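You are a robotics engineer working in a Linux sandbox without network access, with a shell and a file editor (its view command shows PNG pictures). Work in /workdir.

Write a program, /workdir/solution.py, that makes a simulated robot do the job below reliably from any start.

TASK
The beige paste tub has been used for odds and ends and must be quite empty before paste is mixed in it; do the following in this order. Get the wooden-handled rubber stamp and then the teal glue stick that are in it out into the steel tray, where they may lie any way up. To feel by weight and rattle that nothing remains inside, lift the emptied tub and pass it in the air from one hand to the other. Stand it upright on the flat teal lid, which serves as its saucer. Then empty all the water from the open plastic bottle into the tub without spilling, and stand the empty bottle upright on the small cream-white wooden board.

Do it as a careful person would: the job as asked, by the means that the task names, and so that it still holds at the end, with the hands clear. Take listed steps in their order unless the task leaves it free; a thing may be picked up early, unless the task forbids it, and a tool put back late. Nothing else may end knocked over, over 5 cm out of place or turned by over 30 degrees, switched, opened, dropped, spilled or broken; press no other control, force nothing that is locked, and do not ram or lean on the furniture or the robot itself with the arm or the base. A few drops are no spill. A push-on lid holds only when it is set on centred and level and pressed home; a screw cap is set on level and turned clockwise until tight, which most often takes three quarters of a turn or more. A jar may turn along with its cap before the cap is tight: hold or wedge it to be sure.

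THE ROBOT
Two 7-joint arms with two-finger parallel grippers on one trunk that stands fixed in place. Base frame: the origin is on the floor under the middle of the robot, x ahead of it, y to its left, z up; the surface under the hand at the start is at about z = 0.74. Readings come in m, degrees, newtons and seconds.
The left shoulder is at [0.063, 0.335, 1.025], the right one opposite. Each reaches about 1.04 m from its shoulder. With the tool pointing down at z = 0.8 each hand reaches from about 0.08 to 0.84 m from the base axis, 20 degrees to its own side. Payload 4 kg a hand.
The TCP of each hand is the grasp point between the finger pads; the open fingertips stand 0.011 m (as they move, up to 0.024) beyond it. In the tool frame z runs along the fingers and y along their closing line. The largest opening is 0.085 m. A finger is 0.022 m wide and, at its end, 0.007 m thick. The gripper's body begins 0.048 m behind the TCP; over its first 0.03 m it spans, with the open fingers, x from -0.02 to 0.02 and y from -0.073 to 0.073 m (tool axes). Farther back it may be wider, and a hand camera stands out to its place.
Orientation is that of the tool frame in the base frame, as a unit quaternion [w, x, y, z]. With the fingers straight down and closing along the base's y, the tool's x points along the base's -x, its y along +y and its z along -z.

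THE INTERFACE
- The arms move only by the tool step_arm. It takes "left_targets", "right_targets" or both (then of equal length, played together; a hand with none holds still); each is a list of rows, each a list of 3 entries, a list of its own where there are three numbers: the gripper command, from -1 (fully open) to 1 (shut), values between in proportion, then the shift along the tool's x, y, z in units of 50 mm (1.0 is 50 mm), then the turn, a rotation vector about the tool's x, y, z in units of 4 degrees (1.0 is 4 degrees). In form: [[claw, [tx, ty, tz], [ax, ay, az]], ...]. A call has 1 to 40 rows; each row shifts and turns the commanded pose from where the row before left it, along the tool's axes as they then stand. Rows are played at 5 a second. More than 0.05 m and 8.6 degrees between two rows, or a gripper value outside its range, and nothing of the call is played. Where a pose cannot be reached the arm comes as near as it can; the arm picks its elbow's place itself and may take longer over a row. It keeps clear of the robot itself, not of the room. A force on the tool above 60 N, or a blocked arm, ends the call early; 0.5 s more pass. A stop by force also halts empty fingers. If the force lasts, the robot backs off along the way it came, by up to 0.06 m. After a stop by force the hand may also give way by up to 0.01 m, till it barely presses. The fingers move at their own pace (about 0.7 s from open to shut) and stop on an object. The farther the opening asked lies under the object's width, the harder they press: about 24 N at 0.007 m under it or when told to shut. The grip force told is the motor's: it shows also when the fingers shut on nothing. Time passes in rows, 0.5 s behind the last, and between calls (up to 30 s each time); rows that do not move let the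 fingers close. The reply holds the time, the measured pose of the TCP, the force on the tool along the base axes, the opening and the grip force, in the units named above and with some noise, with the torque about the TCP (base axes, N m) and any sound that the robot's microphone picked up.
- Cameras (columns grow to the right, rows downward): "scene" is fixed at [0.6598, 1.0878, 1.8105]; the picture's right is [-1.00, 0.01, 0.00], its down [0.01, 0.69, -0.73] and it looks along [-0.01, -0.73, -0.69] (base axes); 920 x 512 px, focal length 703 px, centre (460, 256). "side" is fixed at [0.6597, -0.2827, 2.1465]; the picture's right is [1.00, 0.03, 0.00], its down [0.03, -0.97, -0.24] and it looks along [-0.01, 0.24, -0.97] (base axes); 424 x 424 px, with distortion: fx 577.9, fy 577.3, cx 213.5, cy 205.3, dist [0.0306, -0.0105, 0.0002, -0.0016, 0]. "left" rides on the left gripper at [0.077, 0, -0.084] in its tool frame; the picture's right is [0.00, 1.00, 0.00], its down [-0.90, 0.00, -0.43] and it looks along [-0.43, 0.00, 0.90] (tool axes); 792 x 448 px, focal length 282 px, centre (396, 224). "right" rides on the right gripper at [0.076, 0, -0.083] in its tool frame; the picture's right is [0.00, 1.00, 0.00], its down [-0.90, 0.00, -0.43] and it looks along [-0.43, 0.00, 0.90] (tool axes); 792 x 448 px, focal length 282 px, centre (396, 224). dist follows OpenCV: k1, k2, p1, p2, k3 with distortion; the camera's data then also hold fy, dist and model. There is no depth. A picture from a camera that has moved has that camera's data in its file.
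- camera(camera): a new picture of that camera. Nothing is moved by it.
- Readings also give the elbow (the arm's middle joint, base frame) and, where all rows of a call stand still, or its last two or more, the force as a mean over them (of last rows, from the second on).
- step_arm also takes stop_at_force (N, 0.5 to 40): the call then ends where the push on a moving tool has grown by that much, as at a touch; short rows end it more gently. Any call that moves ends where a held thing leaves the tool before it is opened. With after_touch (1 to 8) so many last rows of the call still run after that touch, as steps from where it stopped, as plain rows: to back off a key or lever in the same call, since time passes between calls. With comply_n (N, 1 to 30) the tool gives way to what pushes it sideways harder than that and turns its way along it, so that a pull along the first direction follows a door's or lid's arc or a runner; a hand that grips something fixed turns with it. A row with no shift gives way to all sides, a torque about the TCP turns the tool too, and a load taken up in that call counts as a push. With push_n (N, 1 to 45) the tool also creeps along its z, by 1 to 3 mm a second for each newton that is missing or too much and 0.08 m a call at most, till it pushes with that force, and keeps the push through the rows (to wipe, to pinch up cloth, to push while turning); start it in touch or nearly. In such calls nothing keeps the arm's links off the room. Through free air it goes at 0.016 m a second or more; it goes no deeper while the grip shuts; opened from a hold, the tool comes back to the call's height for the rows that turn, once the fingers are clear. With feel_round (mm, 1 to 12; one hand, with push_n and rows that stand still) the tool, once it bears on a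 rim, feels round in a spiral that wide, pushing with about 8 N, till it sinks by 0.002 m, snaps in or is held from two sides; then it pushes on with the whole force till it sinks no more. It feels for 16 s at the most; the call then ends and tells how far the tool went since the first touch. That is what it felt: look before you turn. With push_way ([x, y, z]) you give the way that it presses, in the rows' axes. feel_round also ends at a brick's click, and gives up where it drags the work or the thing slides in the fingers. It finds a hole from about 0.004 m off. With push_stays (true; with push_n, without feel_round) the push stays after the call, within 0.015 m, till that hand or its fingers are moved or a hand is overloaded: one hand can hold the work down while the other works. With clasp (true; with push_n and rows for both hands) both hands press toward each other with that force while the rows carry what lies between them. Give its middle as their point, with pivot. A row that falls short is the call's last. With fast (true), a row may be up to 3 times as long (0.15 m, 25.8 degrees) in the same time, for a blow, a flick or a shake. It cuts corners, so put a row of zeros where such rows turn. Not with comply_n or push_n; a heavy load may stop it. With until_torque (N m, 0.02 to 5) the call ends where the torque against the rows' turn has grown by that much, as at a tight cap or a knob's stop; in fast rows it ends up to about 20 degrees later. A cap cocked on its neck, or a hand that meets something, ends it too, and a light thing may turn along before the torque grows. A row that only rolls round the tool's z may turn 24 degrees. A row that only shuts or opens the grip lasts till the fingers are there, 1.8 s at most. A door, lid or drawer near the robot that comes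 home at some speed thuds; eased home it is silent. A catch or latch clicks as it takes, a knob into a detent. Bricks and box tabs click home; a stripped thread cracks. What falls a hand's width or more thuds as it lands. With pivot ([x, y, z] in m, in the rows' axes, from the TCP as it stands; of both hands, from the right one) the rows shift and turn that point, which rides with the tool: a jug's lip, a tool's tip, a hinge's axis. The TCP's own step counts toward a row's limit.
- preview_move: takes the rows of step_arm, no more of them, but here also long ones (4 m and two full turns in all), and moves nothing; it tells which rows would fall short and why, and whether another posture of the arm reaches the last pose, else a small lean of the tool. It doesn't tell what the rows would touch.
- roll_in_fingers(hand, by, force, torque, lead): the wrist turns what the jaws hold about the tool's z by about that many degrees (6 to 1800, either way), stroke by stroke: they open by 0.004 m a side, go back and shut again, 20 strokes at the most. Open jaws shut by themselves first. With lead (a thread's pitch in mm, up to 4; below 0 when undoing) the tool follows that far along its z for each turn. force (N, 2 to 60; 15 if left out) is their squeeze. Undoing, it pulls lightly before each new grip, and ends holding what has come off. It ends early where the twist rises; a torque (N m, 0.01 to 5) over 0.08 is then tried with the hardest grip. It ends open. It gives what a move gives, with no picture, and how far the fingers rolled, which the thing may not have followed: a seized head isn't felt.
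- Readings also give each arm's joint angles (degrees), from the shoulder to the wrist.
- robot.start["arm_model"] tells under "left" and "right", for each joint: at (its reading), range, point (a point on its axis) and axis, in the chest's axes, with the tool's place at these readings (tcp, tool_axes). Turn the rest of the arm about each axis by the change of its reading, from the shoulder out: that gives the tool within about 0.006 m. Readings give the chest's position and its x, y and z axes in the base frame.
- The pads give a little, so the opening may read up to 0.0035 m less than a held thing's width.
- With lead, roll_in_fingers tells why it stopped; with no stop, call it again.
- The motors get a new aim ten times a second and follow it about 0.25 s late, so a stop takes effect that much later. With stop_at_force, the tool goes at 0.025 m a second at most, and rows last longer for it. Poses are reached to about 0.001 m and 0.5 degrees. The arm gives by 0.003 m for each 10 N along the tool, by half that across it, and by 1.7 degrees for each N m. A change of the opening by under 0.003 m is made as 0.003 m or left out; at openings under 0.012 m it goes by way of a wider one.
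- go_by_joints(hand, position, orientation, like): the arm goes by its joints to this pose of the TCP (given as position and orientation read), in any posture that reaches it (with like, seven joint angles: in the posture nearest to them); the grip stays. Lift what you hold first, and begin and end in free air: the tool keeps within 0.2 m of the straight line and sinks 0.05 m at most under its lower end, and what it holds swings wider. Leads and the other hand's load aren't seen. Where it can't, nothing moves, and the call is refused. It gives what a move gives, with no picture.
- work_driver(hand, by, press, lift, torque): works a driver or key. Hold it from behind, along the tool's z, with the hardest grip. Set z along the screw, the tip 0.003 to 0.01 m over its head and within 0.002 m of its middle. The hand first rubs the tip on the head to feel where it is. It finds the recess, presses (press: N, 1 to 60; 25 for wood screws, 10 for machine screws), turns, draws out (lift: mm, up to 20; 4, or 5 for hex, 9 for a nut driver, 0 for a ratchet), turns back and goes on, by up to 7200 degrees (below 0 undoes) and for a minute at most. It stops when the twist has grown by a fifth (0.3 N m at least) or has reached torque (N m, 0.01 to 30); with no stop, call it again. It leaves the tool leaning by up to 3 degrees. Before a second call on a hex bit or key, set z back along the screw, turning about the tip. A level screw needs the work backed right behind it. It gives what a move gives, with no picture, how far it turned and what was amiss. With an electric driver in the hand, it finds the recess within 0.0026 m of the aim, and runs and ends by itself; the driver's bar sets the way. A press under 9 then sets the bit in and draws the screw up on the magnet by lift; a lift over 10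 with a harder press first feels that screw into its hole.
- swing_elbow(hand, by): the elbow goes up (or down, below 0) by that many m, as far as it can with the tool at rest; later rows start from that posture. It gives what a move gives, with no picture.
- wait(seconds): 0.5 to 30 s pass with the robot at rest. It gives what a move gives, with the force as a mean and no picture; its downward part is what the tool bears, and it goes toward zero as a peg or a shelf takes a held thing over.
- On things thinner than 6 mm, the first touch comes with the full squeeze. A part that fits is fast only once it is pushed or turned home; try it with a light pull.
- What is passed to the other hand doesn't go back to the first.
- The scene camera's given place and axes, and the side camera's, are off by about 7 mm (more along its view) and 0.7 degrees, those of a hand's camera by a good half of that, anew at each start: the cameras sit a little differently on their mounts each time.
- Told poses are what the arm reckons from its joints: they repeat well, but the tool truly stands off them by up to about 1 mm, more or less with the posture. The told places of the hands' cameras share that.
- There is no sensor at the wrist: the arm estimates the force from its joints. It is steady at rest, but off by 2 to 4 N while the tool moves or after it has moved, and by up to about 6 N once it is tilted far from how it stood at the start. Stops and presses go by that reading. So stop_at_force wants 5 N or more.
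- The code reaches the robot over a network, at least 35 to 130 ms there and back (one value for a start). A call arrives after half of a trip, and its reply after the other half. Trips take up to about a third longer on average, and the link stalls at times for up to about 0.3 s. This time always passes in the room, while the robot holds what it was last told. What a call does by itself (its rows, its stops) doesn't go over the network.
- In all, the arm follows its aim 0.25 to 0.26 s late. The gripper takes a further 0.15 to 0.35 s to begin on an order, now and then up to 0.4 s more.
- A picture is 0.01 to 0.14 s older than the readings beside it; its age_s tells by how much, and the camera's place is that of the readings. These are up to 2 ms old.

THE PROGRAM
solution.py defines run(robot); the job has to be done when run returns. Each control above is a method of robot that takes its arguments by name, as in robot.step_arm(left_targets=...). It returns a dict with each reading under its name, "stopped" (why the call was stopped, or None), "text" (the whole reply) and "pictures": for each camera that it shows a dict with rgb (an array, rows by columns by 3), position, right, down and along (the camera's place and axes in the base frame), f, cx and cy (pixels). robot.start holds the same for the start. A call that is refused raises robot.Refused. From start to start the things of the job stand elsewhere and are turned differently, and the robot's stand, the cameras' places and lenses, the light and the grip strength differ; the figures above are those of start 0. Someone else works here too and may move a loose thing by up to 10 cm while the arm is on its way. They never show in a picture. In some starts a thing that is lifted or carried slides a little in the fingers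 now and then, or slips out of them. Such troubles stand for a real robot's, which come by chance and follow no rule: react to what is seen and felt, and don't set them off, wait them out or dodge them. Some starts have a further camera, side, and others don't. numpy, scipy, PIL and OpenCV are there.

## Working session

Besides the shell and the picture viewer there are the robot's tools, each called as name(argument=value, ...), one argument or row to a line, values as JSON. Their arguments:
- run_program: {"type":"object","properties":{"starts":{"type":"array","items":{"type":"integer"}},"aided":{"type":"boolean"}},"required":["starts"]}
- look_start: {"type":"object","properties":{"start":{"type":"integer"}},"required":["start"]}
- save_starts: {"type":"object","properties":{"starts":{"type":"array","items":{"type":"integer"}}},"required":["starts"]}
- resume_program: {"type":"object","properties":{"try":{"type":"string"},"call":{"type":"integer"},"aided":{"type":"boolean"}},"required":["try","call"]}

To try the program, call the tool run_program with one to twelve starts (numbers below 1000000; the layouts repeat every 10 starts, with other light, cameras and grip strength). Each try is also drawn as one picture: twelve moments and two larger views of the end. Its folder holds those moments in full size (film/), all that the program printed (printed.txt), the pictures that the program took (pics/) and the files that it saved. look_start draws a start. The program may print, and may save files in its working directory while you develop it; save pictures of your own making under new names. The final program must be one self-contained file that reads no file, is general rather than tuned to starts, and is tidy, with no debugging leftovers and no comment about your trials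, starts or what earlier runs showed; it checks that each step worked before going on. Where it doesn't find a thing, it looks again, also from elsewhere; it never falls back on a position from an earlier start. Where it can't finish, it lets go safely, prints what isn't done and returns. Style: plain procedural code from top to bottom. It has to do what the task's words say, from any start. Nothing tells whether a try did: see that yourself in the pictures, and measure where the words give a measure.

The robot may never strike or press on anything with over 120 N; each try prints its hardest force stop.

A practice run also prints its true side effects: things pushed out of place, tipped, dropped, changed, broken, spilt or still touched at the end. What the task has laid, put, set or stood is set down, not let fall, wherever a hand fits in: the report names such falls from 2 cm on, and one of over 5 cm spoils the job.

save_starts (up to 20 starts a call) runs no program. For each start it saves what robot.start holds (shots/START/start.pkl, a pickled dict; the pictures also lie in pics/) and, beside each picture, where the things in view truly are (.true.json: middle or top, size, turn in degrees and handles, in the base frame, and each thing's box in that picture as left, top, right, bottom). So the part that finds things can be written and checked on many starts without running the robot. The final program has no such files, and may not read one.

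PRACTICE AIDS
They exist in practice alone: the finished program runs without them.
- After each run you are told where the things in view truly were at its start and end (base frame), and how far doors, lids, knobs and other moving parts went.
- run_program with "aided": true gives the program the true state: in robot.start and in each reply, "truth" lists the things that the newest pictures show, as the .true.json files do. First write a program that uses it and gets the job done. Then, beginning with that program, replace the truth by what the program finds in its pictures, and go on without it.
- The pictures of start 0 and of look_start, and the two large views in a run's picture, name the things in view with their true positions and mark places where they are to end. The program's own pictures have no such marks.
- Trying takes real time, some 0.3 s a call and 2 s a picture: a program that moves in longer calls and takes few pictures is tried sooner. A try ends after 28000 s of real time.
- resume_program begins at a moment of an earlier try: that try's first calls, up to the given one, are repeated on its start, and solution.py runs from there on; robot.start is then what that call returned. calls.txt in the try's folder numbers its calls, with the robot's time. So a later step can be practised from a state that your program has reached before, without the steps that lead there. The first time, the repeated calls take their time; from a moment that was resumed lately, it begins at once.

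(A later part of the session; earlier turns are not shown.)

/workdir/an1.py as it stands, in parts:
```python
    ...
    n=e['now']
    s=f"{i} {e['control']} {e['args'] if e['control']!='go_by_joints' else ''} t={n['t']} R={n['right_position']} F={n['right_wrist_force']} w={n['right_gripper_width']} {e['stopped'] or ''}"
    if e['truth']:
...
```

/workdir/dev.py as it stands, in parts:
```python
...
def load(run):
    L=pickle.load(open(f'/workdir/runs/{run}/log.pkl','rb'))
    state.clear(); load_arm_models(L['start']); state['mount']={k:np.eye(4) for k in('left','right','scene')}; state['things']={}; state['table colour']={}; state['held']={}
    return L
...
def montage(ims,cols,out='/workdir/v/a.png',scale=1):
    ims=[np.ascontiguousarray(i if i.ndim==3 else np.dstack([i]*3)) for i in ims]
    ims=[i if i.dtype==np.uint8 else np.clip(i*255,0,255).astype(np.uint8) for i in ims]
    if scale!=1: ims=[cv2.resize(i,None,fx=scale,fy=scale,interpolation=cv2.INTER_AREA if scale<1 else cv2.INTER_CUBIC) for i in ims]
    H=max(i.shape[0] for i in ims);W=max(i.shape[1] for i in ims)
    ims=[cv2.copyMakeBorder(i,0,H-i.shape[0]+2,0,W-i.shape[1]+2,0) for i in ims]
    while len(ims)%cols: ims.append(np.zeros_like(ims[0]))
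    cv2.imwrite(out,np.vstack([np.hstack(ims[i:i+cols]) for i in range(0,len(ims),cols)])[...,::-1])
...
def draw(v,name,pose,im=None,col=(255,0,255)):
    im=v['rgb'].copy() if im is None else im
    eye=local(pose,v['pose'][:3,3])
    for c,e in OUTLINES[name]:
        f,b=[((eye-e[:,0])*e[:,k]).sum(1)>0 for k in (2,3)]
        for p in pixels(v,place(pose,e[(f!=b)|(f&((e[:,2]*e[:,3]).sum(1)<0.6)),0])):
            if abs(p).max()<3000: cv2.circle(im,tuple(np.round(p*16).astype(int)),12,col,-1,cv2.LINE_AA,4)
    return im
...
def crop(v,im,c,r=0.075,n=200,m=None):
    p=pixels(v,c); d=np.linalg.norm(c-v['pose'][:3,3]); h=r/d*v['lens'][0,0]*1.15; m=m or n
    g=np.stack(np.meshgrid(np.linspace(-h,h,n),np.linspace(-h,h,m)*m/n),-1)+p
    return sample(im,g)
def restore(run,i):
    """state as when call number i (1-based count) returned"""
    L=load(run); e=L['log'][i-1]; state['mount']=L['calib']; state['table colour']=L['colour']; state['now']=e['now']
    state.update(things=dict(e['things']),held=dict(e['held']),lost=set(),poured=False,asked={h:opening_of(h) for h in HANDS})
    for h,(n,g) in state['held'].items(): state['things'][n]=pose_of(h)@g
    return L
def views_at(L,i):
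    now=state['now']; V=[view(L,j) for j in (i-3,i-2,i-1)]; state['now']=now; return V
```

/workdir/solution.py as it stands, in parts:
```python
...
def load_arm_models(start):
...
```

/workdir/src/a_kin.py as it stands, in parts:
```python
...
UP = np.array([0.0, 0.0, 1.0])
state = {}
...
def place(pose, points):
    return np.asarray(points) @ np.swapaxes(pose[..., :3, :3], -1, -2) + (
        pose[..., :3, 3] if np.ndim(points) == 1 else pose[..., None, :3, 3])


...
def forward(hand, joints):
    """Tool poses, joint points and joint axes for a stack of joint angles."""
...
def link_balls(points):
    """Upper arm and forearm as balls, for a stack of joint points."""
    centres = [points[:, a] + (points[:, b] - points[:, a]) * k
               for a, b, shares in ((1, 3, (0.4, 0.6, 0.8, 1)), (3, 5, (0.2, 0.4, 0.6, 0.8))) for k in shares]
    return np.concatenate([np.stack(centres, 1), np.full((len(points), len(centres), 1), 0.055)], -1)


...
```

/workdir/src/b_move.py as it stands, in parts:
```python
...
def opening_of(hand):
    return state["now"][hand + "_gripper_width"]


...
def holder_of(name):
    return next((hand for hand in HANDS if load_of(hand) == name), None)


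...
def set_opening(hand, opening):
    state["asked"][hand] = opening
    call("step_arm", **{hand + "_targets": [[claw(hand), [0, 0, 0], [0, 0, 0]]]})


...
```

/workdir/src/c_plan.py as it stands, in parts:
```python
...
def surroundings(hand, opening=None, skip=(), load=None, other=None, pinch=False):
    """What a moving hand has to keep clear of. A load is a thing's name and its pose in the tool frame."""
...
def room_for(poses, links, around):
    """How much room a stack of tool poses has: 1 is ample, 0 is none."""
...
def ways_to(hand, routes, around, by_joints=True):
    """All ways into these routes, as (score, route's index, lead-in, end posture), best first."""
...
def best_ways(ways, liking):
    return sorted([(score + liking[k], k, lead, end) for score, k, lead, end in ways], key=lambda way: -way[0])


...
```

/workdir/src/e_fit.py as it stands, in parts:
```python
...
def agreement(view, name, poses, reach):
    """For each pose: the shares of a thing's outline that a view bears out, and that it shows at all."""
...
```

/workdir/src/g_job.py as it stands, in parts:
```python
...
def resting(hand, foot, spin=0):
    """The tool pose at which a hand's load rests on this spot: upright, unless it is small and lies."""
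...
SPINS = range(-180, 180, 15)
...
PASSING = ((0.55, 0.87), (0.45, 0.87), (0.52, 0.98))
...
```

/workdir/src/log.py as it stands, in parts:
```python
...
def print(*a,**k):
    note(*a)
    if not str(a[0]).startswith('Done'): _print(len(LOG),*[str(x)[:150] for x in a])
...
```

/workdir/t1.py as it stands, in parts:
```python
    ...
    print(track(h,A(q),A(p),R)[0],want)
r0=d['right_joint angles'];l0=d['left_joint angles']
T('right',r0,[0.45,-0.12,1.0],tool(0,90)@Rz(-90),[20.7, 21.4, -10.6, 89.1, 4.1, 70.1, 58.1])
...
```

```bash
cd /workdir; grep -A200 'Done: stand the tub' runs/011_start27/out.txt | cut -c1-150 | grep -v 'find \(lid\|tray\|glue\|stamp\|tub\)' | head -50; echo; grep -B6 -A3 'no way' runs/011_start24/out.txt | cut -c1-150;  grep 'hold bottle' runs/011_start2[094]/out.txt | cut -c 16-150
```

```text
[104 t195 c74] Done: stand the tub on its lid
[105 t198 c74]   enter left its place of rest n45 k2 s0.98 1 [0.4, 0.45, 1.12] y-61 p60 dq1
[106 t202 c74]   enter right its place of rest n43 k4 s0.97 1 [0.4, -0.45, 1.12] y30 p60 dq2
[108 t226 c92]   enter left the bottle n12 k9 s2.96 1 [0.7, -0.2, 0.87] y-45 p20 dq28
[111 t226 c92]   find bottle True [0.769, -0.274, 0.74] 0d ERR [0, -1, 1] true tilt 0 q0.67
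[113 t231 c92]   take left bottle 0.0613 [-2.1, -1.4, -2.0]
[116 t241 c93]   enter left the tub n36 k59 s0.96 1 [0.43, -0.06, 0.94] y30 p20 dq131
[117 t246 c95]   enter right a view n281 k83 s2.03 1 [0.48, -0.12, 1.05] y120 p65 dq1
[120 t246 c96]   hold bottle [0.444, -0.079, 0.847] 15d ERR [0, 1, 1] true tilt 15 q0.57->0.57 by 0mm 0d
[124 t251 c97]   hold bottle [0.522, -0.154, 0.801] 50d ERR [1, 0, -1] true tilt 50 q0.50->0.52 by 2mm 1d
[128 t258 c97]   hold bottle [0.563, -0.166, 0.83] 76d ERR [1, 1, -1] true tilt 75 q0.53->0.55 by 1mm 1d
[132 t265 c98]   hold bottle [0.58, -0.133, 0.893] 101d ERR [-1, 1, -2] true tilt 99 q0.35->0.49 by 3mm 1d
[136 t270 c99]   hold bottle [0.551, -0.013, 1.001] 134d ERR [0, -2, -3] true tilt 132 q0.34->0.36 by 1mm 1d
[139 t285 c99] Done: pour the water into the tub
[140 t288 c99]   enter right its place of rest n43 k2 s0.99 1 [0.4, -0.45, 1.12] y60 p60 dq0
[141 t297 c101]   enter left the board n262 k11 s0.98 1 [0.96, 0.23, 0.93] y20 p20 dq10
[142 t304 c103]   enter right a view n54 k65 s2.01 1 [0.86, 0.05, 0.91] y60 p25 dq1
[145 t304 c104]   find board True [0.961, 0.234, 0.74] 0d ERR [-1, -2, 0] true tilt 0 q0.85
[145 t304 c104]   hold bottle [0.96, 0.234, 0.827] 2d ERR [0, -3, -1] true tilt 3 q0.21->0.50 by 6mm 2d
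[149 t307 c104]   find board True [0.961, 0.235, 0.74] 0d ERR [-1, -1, 0] true tilt 0 q0.94
[149 t307 c105]   hold bottle [0.961, 0.235, 0.768] 0d ERR [1, -2, -1] true tilt 1 q0.22->0.22 by 0mm 0d
[149 t307 c105] Trying again, as the bottle is not to be seen in the left hand.
[152 t315 c105]   enter right its place of rest n43 k2 s0.98 1 [0.4, -0.45, 1.12] y59 p60 dq3
[155 t315 c106]   find board True [0.96, 0.235, 0.74] 0d ERR [-2, -1, 0] true tilt 0 q0.91
[156 t324 c113]   enter left the board n266 k12 s1.00 1 [0.96, 0.24, 0.93] y19 p20 dq11
[157 t331 c115]   enter right a view n61 k65 s2.03 1 [0.85, 0.06, 0.9] y60 p25 dq2
[160 t331 c115]   find board True [0.962, 0.235, 0.74] 0d ERR [0, -1, 0] true tilt 0 q0.89
[160 t331 c116]   hold bottle [0.96, 0.235, 0.83] 1d ERR [1, 0, 1] true tilt 1 q0.37->0.45 by 3mm 1d
[164 t334 c116]   find board True [0.961, 0.235, 0.74] 0d ERR [-1, -1, 0] true tilt 0 q0.93
[164 t334 c117]   hold bottle [0.987, 0.247, 0.778] 26d ERR [-17, -5, 0] true tilt 1 q0.20->0.35 by 15mm 26d
[168 t343 c117]   touch left 7.6mm calls 3
[171 t343 c117]   hold bottle [0.972, 0.24, 0.756] 2d ERR [-7, -3, 9] true tilt 25 q0.22->0.36 by 9mm 2d
[173 t347 c117] Trying again, as the bottle does not stand true on the board.
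[176 t355 c117]   enter right its place of rest n43 k2 s0.98 1 [0.4, -0.45, 1.12] y60 p60 dq3
[179 t355 c119]   find board True [0.96, 0.235, 0.74] 0d ERR [-2, -1, 0] true tilt 0 q0.91
[192 t374 c124]   enter FAILED left the board 118
[192 t374 c124] Trying again, as the left hand finds no way to the board.
[194 t377 c124]   enter FAILED left put its load back 2
[198 t388 c124]   touch left 8.1mm calls 3
[201 t396 c124]   enter left its place of rest n35 k5 s0.97 1 [0.4, 0.45, 1.12] y-29 p40 dq155
[204 t396 c126]   find board True [0.959, 0.235, 0.74] 0d ERR [-3, -1, 0] true tilt 0 q0.91
[204 t396 c126]   find bottle False [0.805, 0.277, 0.748] 0d ERR [-79, -56, 84] true tilt 90 q0.06
[206 t413 c131]   enter left a view n292 k39 s2.26 J [0.73, 0.35, 0.98] y-45 p65 dq1
[208 t415 c131]   enter left its place of rest n45 k4 s0.99 1 [0.4, 0.45, 1.12] y-29 p60 dq3
[208 t415 c133]   find bottle False [0.805, 0.277, 0.748] 0d ERR [-79, -56, 84] true tilt 90 q0.03
[209 t422 c135]   enter right a view n372 k63 s2.44 1 [0.68, -0.32, 0.97] y45 p65 dq0
[211 t426 c135]   enter right its place of rest n43 k2 s0.99 1 [0.4, -0.45, 1.12] y60 p60 dq2
[211 t426 c137]   find bottle False [0.805, 0.277, 0.748] 0d ERR [-79, -56, 84] true tilt 90 q0.03
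[212 t433 c138]   enter left a view n375 k39 s2.43 1 [0.68, 0.27, 0.97] y-45 p65 dq1
[214 t437 c139]   enter left its place of rest n45 k4 s0.98 1 [0.4, 0.45, 1.12] y-30 p60 dq3

[60 t136 c57]   find glue True [0.486, 0.2, 0.827] 0d ERR [-2, 0, 4] true tilt 0 q0.67
[60 t136 c57] Done: get the glue stick into the tray
[62 t143 c58]   enter right the tub n400 k62 s0.99 1 [0.68, -0.07, 0.92] y-55 p60 dq11
[65 t143 c59]   find tub True [0.645, -0.106, 0.74] 0d ERR [-2, 1, -1] true tilt 0 q0.76
[67 t148 c59]   take right tub 0.0065 [-1.6, 0.5, 1.1]
[82 t167 c60]   enter FAILED right the other hand 347
[82 t167 c60] Trying again, as the right hand finds no way to the other hand.
[83 t170 c60]   enter right put its load back n105 k17 s0.96 1 [0.61, -0.06, 0.9] y21 p60 dq13
[85 t176 c61]   touch right -0.5mm calls 1
[88 t184 c61]   enter right its place of rest n41 k2 s0.98 1 [0.4, -0.45, 1.12] y60 p60 dq1
0/out.txt:[124 t247 c91]   hold bottle [0.504, -0.09, 0.847] 14d ERR [-1, 2, 0] true tilt 14 q0.32->0.46 by 3mm 1d
0/out.txt:[128 t251 c91]   hold bottle [0.608, -0.089, 0.802] 50d ERR [0, 1, 1] true tilt 50 q0.59->0.59 by 0mm 0d
0/out.txt:[132 t258 c92]   hold bottle [0.646, -0.113, 0.827] 75d ERR [0, 2, 0] true tilt 75 q0.58->0.61 by 1mm 1d
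0/out.txt:[136 t264 c93]   hold bottle [0.638, -0.147, 0.894] 100d ERR [-1, 2, 0] true tilt 100 q0.53->0.55 by 1mm 0d
0/out.txt:[140 t270 c93]   hold bottle [0.529, -0.21, 1.002] 134d ERR [-1, 3, 0] true tilt 135 q0.33->0.33 by 0mm 0d
0/out.txt:[149 t302 c98]   hold bottle [0.96, 0.235, 0.825] 1d ERR [2, 2, 0] true tilt 1 q0.35->0.48 by 3mm 1d
0/out.txt:[153 t305 c99]   hold bottle [0.958, 0.234, 0.769] 0d ERR [2, 1, 0] true tilt 0 q0.37->0.39 by 1mm 0d
0/out.txt:[158 t310 c100]   hold bottle [0.957, 0.235, 0.748] 0d ERR [1, 2, 0] true tilt 0 q0.42->0.46 by 1mm 0d
4/out.txt:[149 t296 c93]   hold bottle [0.588, -0.241, 0.847] 15d ERR [-1, -1, -1] true tilt 15 q0.47->0.53 by 3mm 2d
4/out.txt:[153 t301 c93]   hold bottle [0.694, -0.263, 0.803] 50d ERR [-2, -1, -1] true tilt 50 q0.44->0.54 by 1mm 1d
4/out.txt:[157 t308 c94]   hold bottle [0.738, -0.248, 0.826] 75d ERR [-2, 1, 0] true tilt 75 q0.58->0.61 by 2mm 1d
4/out.txt:[161 t314 c95]   hold bottle [0.739, -0.216, 0.894] 100d ERR [-2, 1, 0] true tilt 100 q0.60->0.62 by 1mm 0d
4/out.txt:[165 t320 c96]   hold bottle [0.648, -0.134, 1.006] 137d ERR [0, -1, -1] true tilt 134 q0.40->0.41 by 2mm 3d
4/out.txt:[174 t352 c100]   hold bottle [0.917, 0.119, 0.825] 2d ERR [0, 0, -1] true tilt 3 q0.32->0.39 by 2mm 2d
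4/out.txt:[178 t355 c101]   hold bottle [0.925, 0.129, 0.771] 5d ERR [0, 1, 1] true tilt 5 q0.30->0.52 by 2mm 5d
4/out.txt:[183 t360 c102]   hold bottle [0.919, 0.121, 0.749] 0d ERR [1, 1, 0] true tilt 0 q0.49->0.49 by 0mm 0d
9/out.txt:[121 t258 c92]   hold bottle [0.427, -0.059, 0.849] 15d ERR [1, 1, 0] true tilt 15 q0.44->0.56 by 3mm 1d
9/out.txt:[125 t262 c92]   hold bottle [0.498, -0.134, 0.803] 50d ERR [1, 2, -1] true tilt 50 q0.49->0.49 by 0mm 0d
9/out.txt:[129 t269 c93]   hold bottle [0.54, -0.145, 0.828] 76d ERR [0, 0, -1] true tilt 75 q0.47->0.50 by 1mm 0d
9/out.txt:[133 t276 c94]   hold bottle [0.56, -0.118, 0.896] 100d ERR [0, 0, 1] true tilt 99 q0.41->0.47 by 3mm 1d
9/out.txt:[137 t281 c95]   hold bottle [0.528, 0.007, 1.0] 132d ERR [-2, -1, 2] true tilt 133 q0.29->0.33 by 2mm 2d
9/out.txt:[147 t317 c99]   hold bottle [0.988, 0.263, 0.826] 3d ERR [0, -1, -1] true tilt 1 q0.40->0.51 by 2mm 3d
9/out.txt:[151 t320 c100]   hold bottle [0.989, 0.264, 0.768] 1d ERR [1, -1, 0] true tilt 1 q0.29->0.30 by 1mm 1d
9/out.txt:[156 t324 c101]   hold bottle [0.996, 0.268, 0.749] 3d ERR [2, 0, 0] true tilt 2 q0.32->0.44 by 2mm 3d
```

```bash
cd /workdir && cat > u2.py <<'E'
from dev import *
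run=sys.argv[1]; ims=[]
for i in map(int,sys.argv[2].split(',')):
    L=restore(run,i); p=state['things']['bottle']
    for v in views_at(L,i):
        im=draw(v,'bottle',p)
        ims.append(cv2.resize(im,(620,350),interpolation=cv2.INTER_AREA) if v['camera']==holder_of('bottle') else crop(v,im,place(p,UP*0.11),0.2,620,350))
        print(i,v['camera'],agreement(v,'bottle',p[None],0.0015)[:,0])
montage(ims,3)
E
python3 u2.py 011_start27 136,145,149
```

```text
136 left [0.2046 0.455 ]
136 right [0.1672 0.35  ]
136 scene [0.173  0.8813]
145 left [0.0951 0.4765]
145 right [0.0701 0.1867]
145 scene [0.1485 0.7839]
149 left [0.1475 0.4563]
149 right [0.0196 0.0751]
149 scene [0.1156 0.7807]
```

View /workdir/v/a.png

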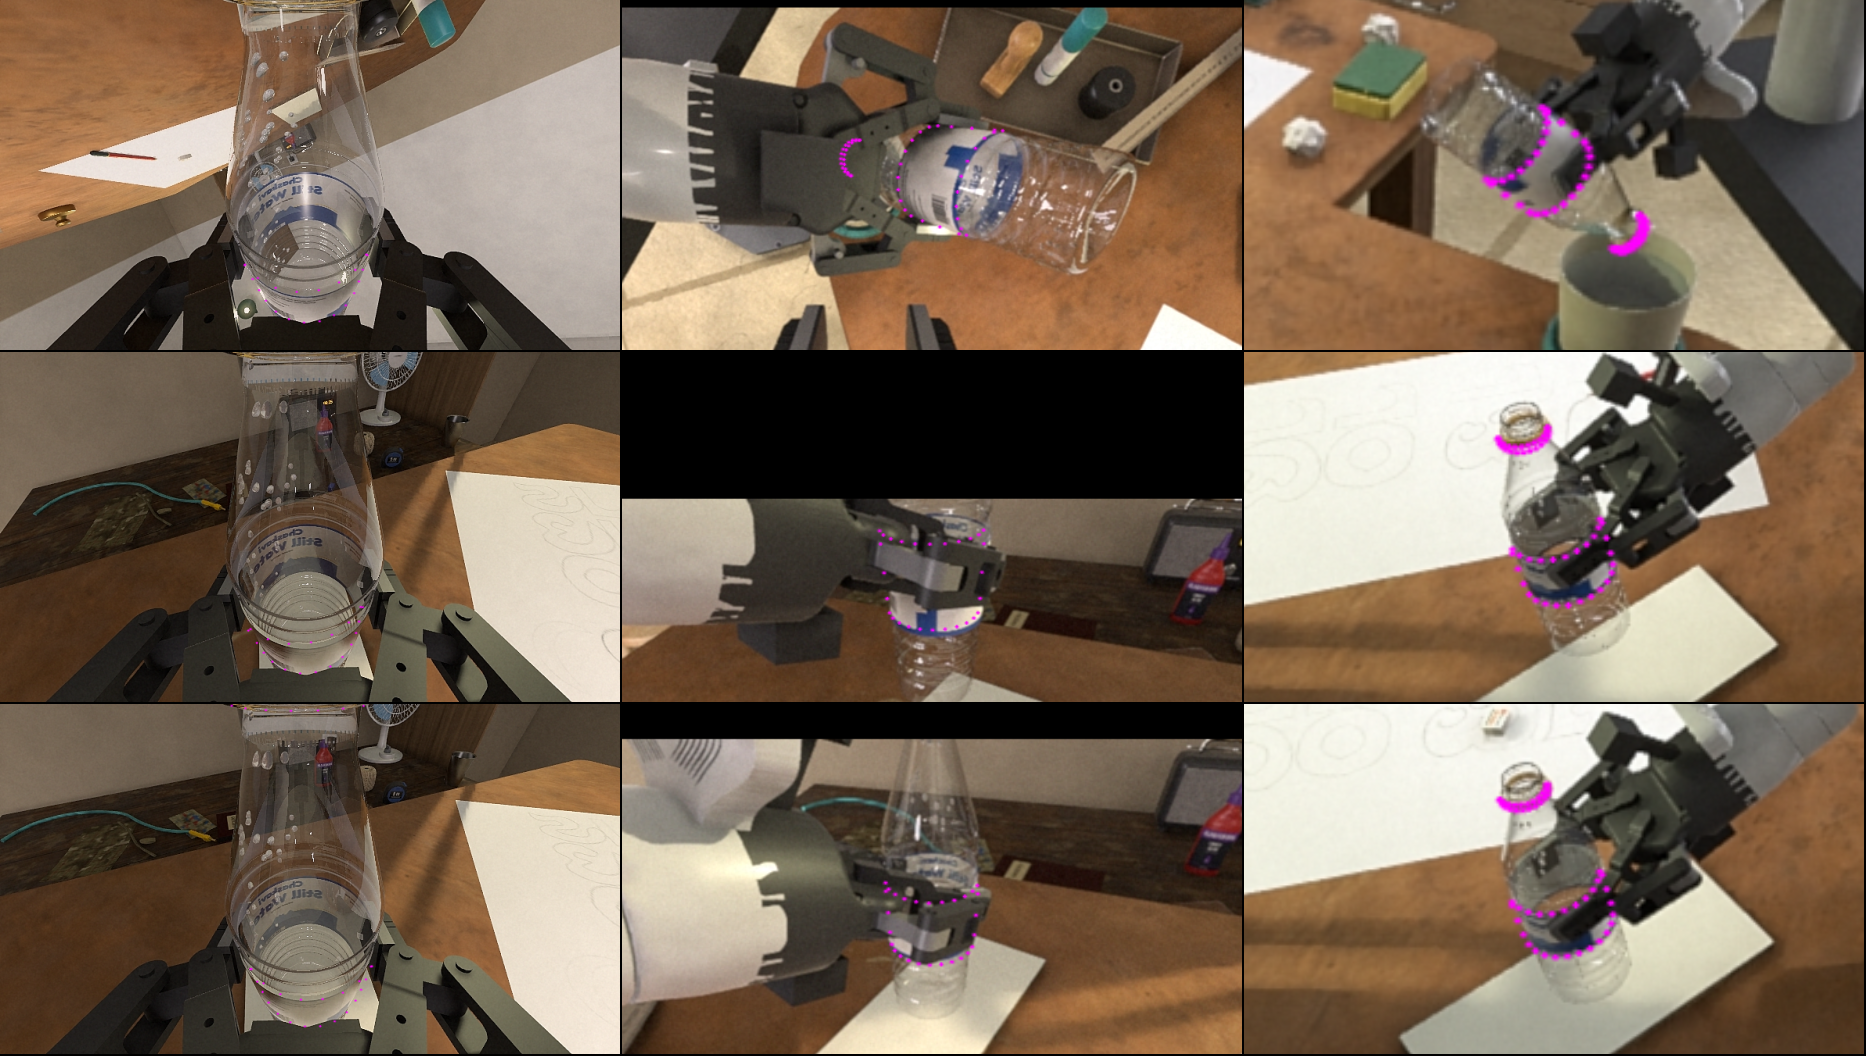

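```bash
cd /workdir && cat > u3.py <<'E'
from dev import *
ims=[]
for run,ii in (('011_start27',(120,128,149)),('011_start24',(149,161,178)),('011_start20',(124,132,153))):
  for i in ii:
    L=restore(run,i); p=state['things']['bottle']
    for v in views_at(L,i):
        if v['camera']==holder_of('bottle'): ims.append(v['rgb'][:,230:562])
V=[]
for run,i in (('011_start27',111),('011_start24',140),('011_start20',115)):
    L=load(run); i=[k for k,e in enumerate(L['log']) if e['control']=='camera' and 'pick_bottle' in e['stack']][2]+1
    L=restore(run,i)
    for v in views_at(L,i):
        if v['camera']!='scene' and abs(opening_of(v['camera'])-0.085)<0.002: ims.append(v['rgb'][:,230:562])
montage(ims,6,scale=0.95)
E
python3 u3.py
```

```text
(no output)
```

View /workdir/v/a.png

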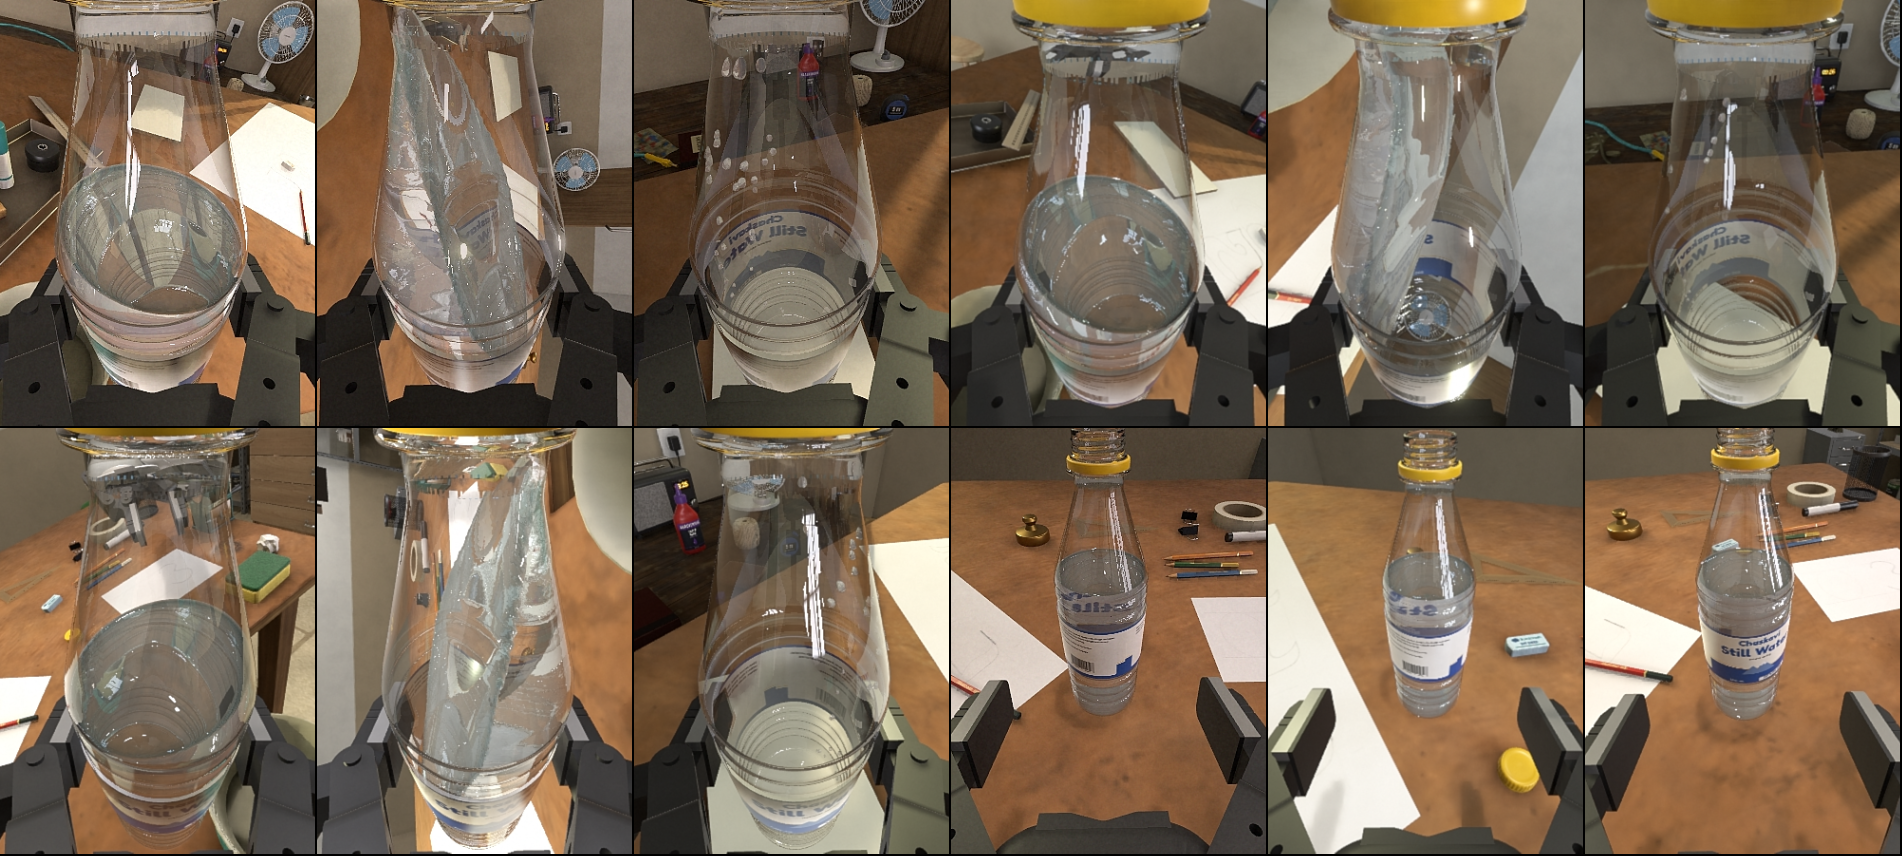

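```bash
cd /workdir && cat > u4.py <<'E'
from dev import *
L=load('011_start24')
for i in range(67,83): e=L['log'][i]; print(i+1,e['control'],e['args'] if e['control']!='step_arm' else '',e['stack'][-4:],e['now']['right_position'],e['now']['right_joint angles'])
restore('011_start24',69); giver='right'
offers = np.array([resting(giver, np.array([x, 0, z]), spin) for x, z in PASSING for spin in SPINS])
liking = offers[:, 1, 2] * (1 if giver == "right" else -1) - 0.2 * np.repeat(range(len(PASSING)), len(SPINS))
ar=surroundings(giver)
W=best_ways(ways_to(giver,offers[:,None],ar),liking)
for w in W[:14]:
    r=None
    if 'joints' in w[2]:
        poses, points, _ = forward(giver, np.linspace(L['log'][69]['now']['right_joint angles'], w[2]['joints'], 40)); r=room_for(poses, link_balls(points), ar).min(), poses[:,2,3].min()
    print(round(w[0],2),w[1],w[2].get('joints'),r)
print([(k,round(w[0],2)) for k,w in enumerate(W) if 'joints' not in w[2]][:5])
E
python3 u4.py | cut -c1-220
```

```text
68 step_arm  ['pick_tub', 'lift', 'go', 'glide'] [0.682, -0.0679, 0.8269] [34.2, 62.2, -5.6, 52.4, 38.2, 70.8, 85.3]
69 step_arm  ['pick_tub', 'lift', 'go', 'glide'] [0.6812, -0.0664, 0.8761] [34.3, 59.3, -6.1, 49.3, 37.3, 76.1, 88.2]
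70 step_arm  ['enter', 'change_posture', 'rise', 'glide'] [0.6347, -0.1022, 1.0697] [33.6, 43.1, -7.3, 46.6, 35.7, 92.2, 98.2]
71 step_arm  ['enter', 'enter', 'change_posture', 'glide'] [0.5646, -0.1546, 1.2006] [32.9, 29.9, -7.8, 46.2, 35.7, 103.6, 105.6]
72 step_arm  ['enter', 'enter', 'change_posture', 'glide'] [0.5638, -0.1553, 1.2001] [32.8, 29.6, -7.8, 46.8, 35.7, 103.3, 105.4]
73 step_arm  ['enter', 'enter', 'change_posture', 'glide'] [0.5638, -0.1552, 1.2] [32.8, 29.6, -7.7, 46.8, 35.7, 103.3, 105.4]
74 step_arm  ['enter', 'enter', 'change_posture', 'glide'] [0.5638, -0.1552, 1.2] [32.8, 29.6, -7.7, 46.8, 35.7, 103.3, 105.4]
75 step_arm  ['enter', 'enter', 'change_posture', 'glide'] [0.5638, -0.1552, 1.2001] [32.8, 29.6, -7.7, 46.8, 35.7, 103.3, 105.4]
76 step_arm  ['enter', 'enter', 'change_posture', 'glide'] [0.5638, -0.1553, 1.2001] [32.8, 29.6, -7.7, 46.8, 35.7, 103.3, 105.4]
77 step_arm  ['enter', 'enter', 'change_posture', 'glide'] [0.5638, -0.1552, 1.2] [32.8, 29.6, -7.7, 46.8, 35.7, 103.3, 105.4]
78 step_arm  ['enter', 'enter', 'change_posture', 'glide'] [0.5638, -0.1553, 1.2] [32.8, 29.6, -7.7, 46.8, 35.7, 103.3, 105.4]
79 step_arm  ['enter', 'enter', 'change_posture', 'glide'] [0.5638, -0.1553, 1.2] [32.8, 29.6, -7.7, 46.8, 35.7, 103.3, 105.4]
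80 step_arm  ['enter', 'enter', 'change_posture', 'glide'] [0.5638, -0.1552, 1.2] [32.8, 29.6, -7.7, 46.8, 35.7, 103.3, 105.4]
81 step_arm  ['enter', 'enter', 'change_posture', 'glide'] [0.5638, -0.1552, 1.2] [32.8, 29.6, -7.7, 46.8, 35.7, 103.3, 105.4]
82 step_arm  ['enter', 'enter', 'change_posture', 'glide'] [0.5638, -0.1552, 1.2] [32.8, 29.6, -7.7, 46.8, 35.7, 103.3, 105.4]
83 step_arm  ['enter', 'enter', 'go', 'glide'] [0.6149, -0.0598, 0.8972] [12.0, 35.7, -23.8, 98.9, 48.2, 23.6, 142.8]
1.32 22 [ 25.4823  24.3004   9.7438  79.0094 144.5574 -73.5838  99.0503] (np.float64(1.0), np.float64(1.0698842658688723))
1.31 21 [ 32.9796  19.7643  14.2863  86.1406 144.7892 -62.8471  84.6144] (np.float64(1.0), np.float64(1.0698842658688723))
1.31 22 [ 38.9649  25.8093  31.2478  79.5715 135.5452 -78.7586 105.3528] (np.float64(1.0), np.float64(1.0698842658688723))
1.31 21 [ 48.2962  21.7007  36.8823  86.7106 135.7935 -67.9129  91.2513] (np.float64(1.0), np.float64(1.0698842658688723))
1.31 22 [ 38.9134  25.7978  31.2512  79.6525 -44.4608  78.7422 -74.5463] (np.float64(1.0), np.float64(1.0232244931217513))
1.31 22 [ 25.4195  24.2978   9.748   79.0751 -35.459   73.5718 -80.8504] (np.float64(1.0), np.float64(1.0295000958028913))
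1.31 22 [ 12.3321  24.9385 -10.6826  78.4984 -26.3751  69.8068 -87.427 ] (np.float64(1.0), np.float64(1.0314627325073886))
1.3 21 [ 48.2397  21.687   36.8828  86.7914 -44.227   67.8969 -88.6413] (np.float64(1.0), np.float64(1.0249317311249126))
1.3 21 [ 32.9109  19.7601  14.2889  86.2061 -35.2441  62.8371 -95.2754] (np.float64(1.0), np.float64(1.0325839711482945))
1.3 21 [  18.3682   20.0176   -6.3726   85.6229  -26.7226   59.4217 -101.7314] (np.float64(1.0), np.float64(1.0358457529041358))
1.28 23 [ 31.9954  31.2423  26.6954  70.0144 -43.1739  89.6598 -62.903 ] (np.float64(1.0), np.float64(1.0234115726201067))
1.28 23 [ 20.7552  30.1348   6.3482  69.3926 146.3049 -84.7278 110.8136] (np.float64(1.0), np.float64(1.0698842658688723))
1.28 23 [ 20.6964  30.1336   6.3528  69.455  -33.6974  84.714  -69.0959] (np.float64(1.0), np.float64(1.0281118977885417))
1.28 23 [ 32.0437  31.2527  26.6905  69.9357 136.8192 -89.6773 117.0011] (np.float64(1.0), np.float64(1.0698842658688723))
[(16, np.float64(1.28)), (32, np.float64(1.16)), (43, np.float64(1.1)), (53, np.float64(1.07)), (59, np.float64(1.03))]
```

```bash
cd /workdir && cat src/[a-g]_*.py > solution.py && python3 - <<'E' >> solution.py
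import pickle
L=pickle.load(open('runs/011_start24/log.pkl','rb'))
print('ARM0=',{k:L['start'][k] for k in('arm_model','chest position','chest axes')})
E
cat >> solution.py <<'E'
def run(robot):
    load_arm_models(ARM0)
    for q in ([25.48,24.3,9.74,79.0,144.55,-73.58,99.05],[38.9,25.8,31.25,79.65,-44.46,78.74,-74.5],[12,35.7,-23.8,88.9,48.2,43.6,142.8]):
        p=forward('right',np.array([q]))[0][0]; x,y,z,w=Rotation.from_matrix(p[:3,:3]).as_quat()
        try:
            r=robot.go_by_joints(hand='right',position=p[:3,3].tolist(),orientation=[w,x,y,z],like=q); print('ok',r['right_joint angles'],r['text'][:200])
        except robot.Refused as e: print('REF',e)
E
sed -n 68,72p runs/011_start24/calls.txt
```

```text
68 149.1 s step_arm
69 150.7 s step_arm
70 153.8 s step_arm
71 155.5 s step_arm
72 156.6 s step_arm
```

resume_program(
  try="011_start24",
  call=70,
)

```text
start 24: the program ran to its end; ended at 157 s after 3 calls; force stops 0; side effects: paste tub is still touched; picture: runs/012_start24/film.png
truly, at the start (base frame, m): rubber stamp middle [0.659, -0.098, 0.791], turned -142.0 degrees; steel tray top [0.501, 0.182, 0.744], turned -166.0 degrees; glue stick middle [0.619, -0.13, 0.808], turned -139.0 degrees; paste tub middle [0.647, -0.106, 0.778], turned -140.0 degrees; tub lid middle [0.523, -0.202, 0.746], turned 93.0 degrees; water bottle middle [0.874, -0.365, 0.846], turned 101.0 degrees; primed board middle [0.919, 0.12, 0.744], turned 92.0 degrees; steel tray middle [0.501, 0.182, 0.753], turned -166.0 degrees; pot sharpener middle [0.568, 0.196, 0.76], turned -135.0 degrees; paper ball middle [0.544, -0.402, 0.757]; ruler middle [0.646, 0.244, 0.764], turned -112.0 degrees; sponge middle [0.445, -0.488, 0.756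]
truly, at the end (base frame, m): rubber stamp middle [0.431, 0.161, 0.783], turned -85.0 degrees; steel tray top [0.501, 0.182, 0.744], turned -166.0 degrees; glue stick middle [0.488, 0.2, 0.792], turned -80.0 degrees; paste tub middle [0.671, -0.182, 0.907], turned -72.0 degrees; tub lid middle [0.523, -0.202, 0.746], turned 93.0 degrees; water bottle middle [0.874, -0.365, 0.846], turned 101.0 degrees; primed board middle [0.919, 0.12, 0.744], turned 92.0 degrees; HB pencil middle [0.85, -0.207, 0.744], turned -164.0 degrees; lid middle [0.771, -0.389, 0.746], turned -135.0 degrees; paper ball middle [0.544, -0.402, 0.757]; pot sharpener middle [0.568, 0.196, 0.76], turned -135.0 degrees; steel tray middle [0.501, 0.182, 0.753], turned -166.0 degrees; eraser middle [1.002, -0.137, 0.746], turned 71.0 degrees; ruler middle [0.646, 0.244, 0.764], turned -112.0 degrees; practice sheet middle [0.629, -0.53, 0.74], its own corners [[0.651, -0.403, 0.74], [0.502, -0.552, 0.74], [0.607, -0.656, 0.74], [0.755, -0.508, 0.74]], 100% lying open; sponge middle [0.445, -0.488, 0.756]
REF it found no way there; nothing moved
REF it found no way there; nothing moved
ok [11.8, 35.6, -24.0, 89.3, 48.8, 43.2, 142.2] t: 157.3
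left_position: [0.401, 0.4505, 1.1185]
left_orientation: [0.214, 0.784, -0.453, 0.366]
left_wrist_force: [1.7, -1.7, 1.0]
left_ft_torque: [0.11, 0.52, -0.06]
left_gripper_width: 0.0853
left_g
```

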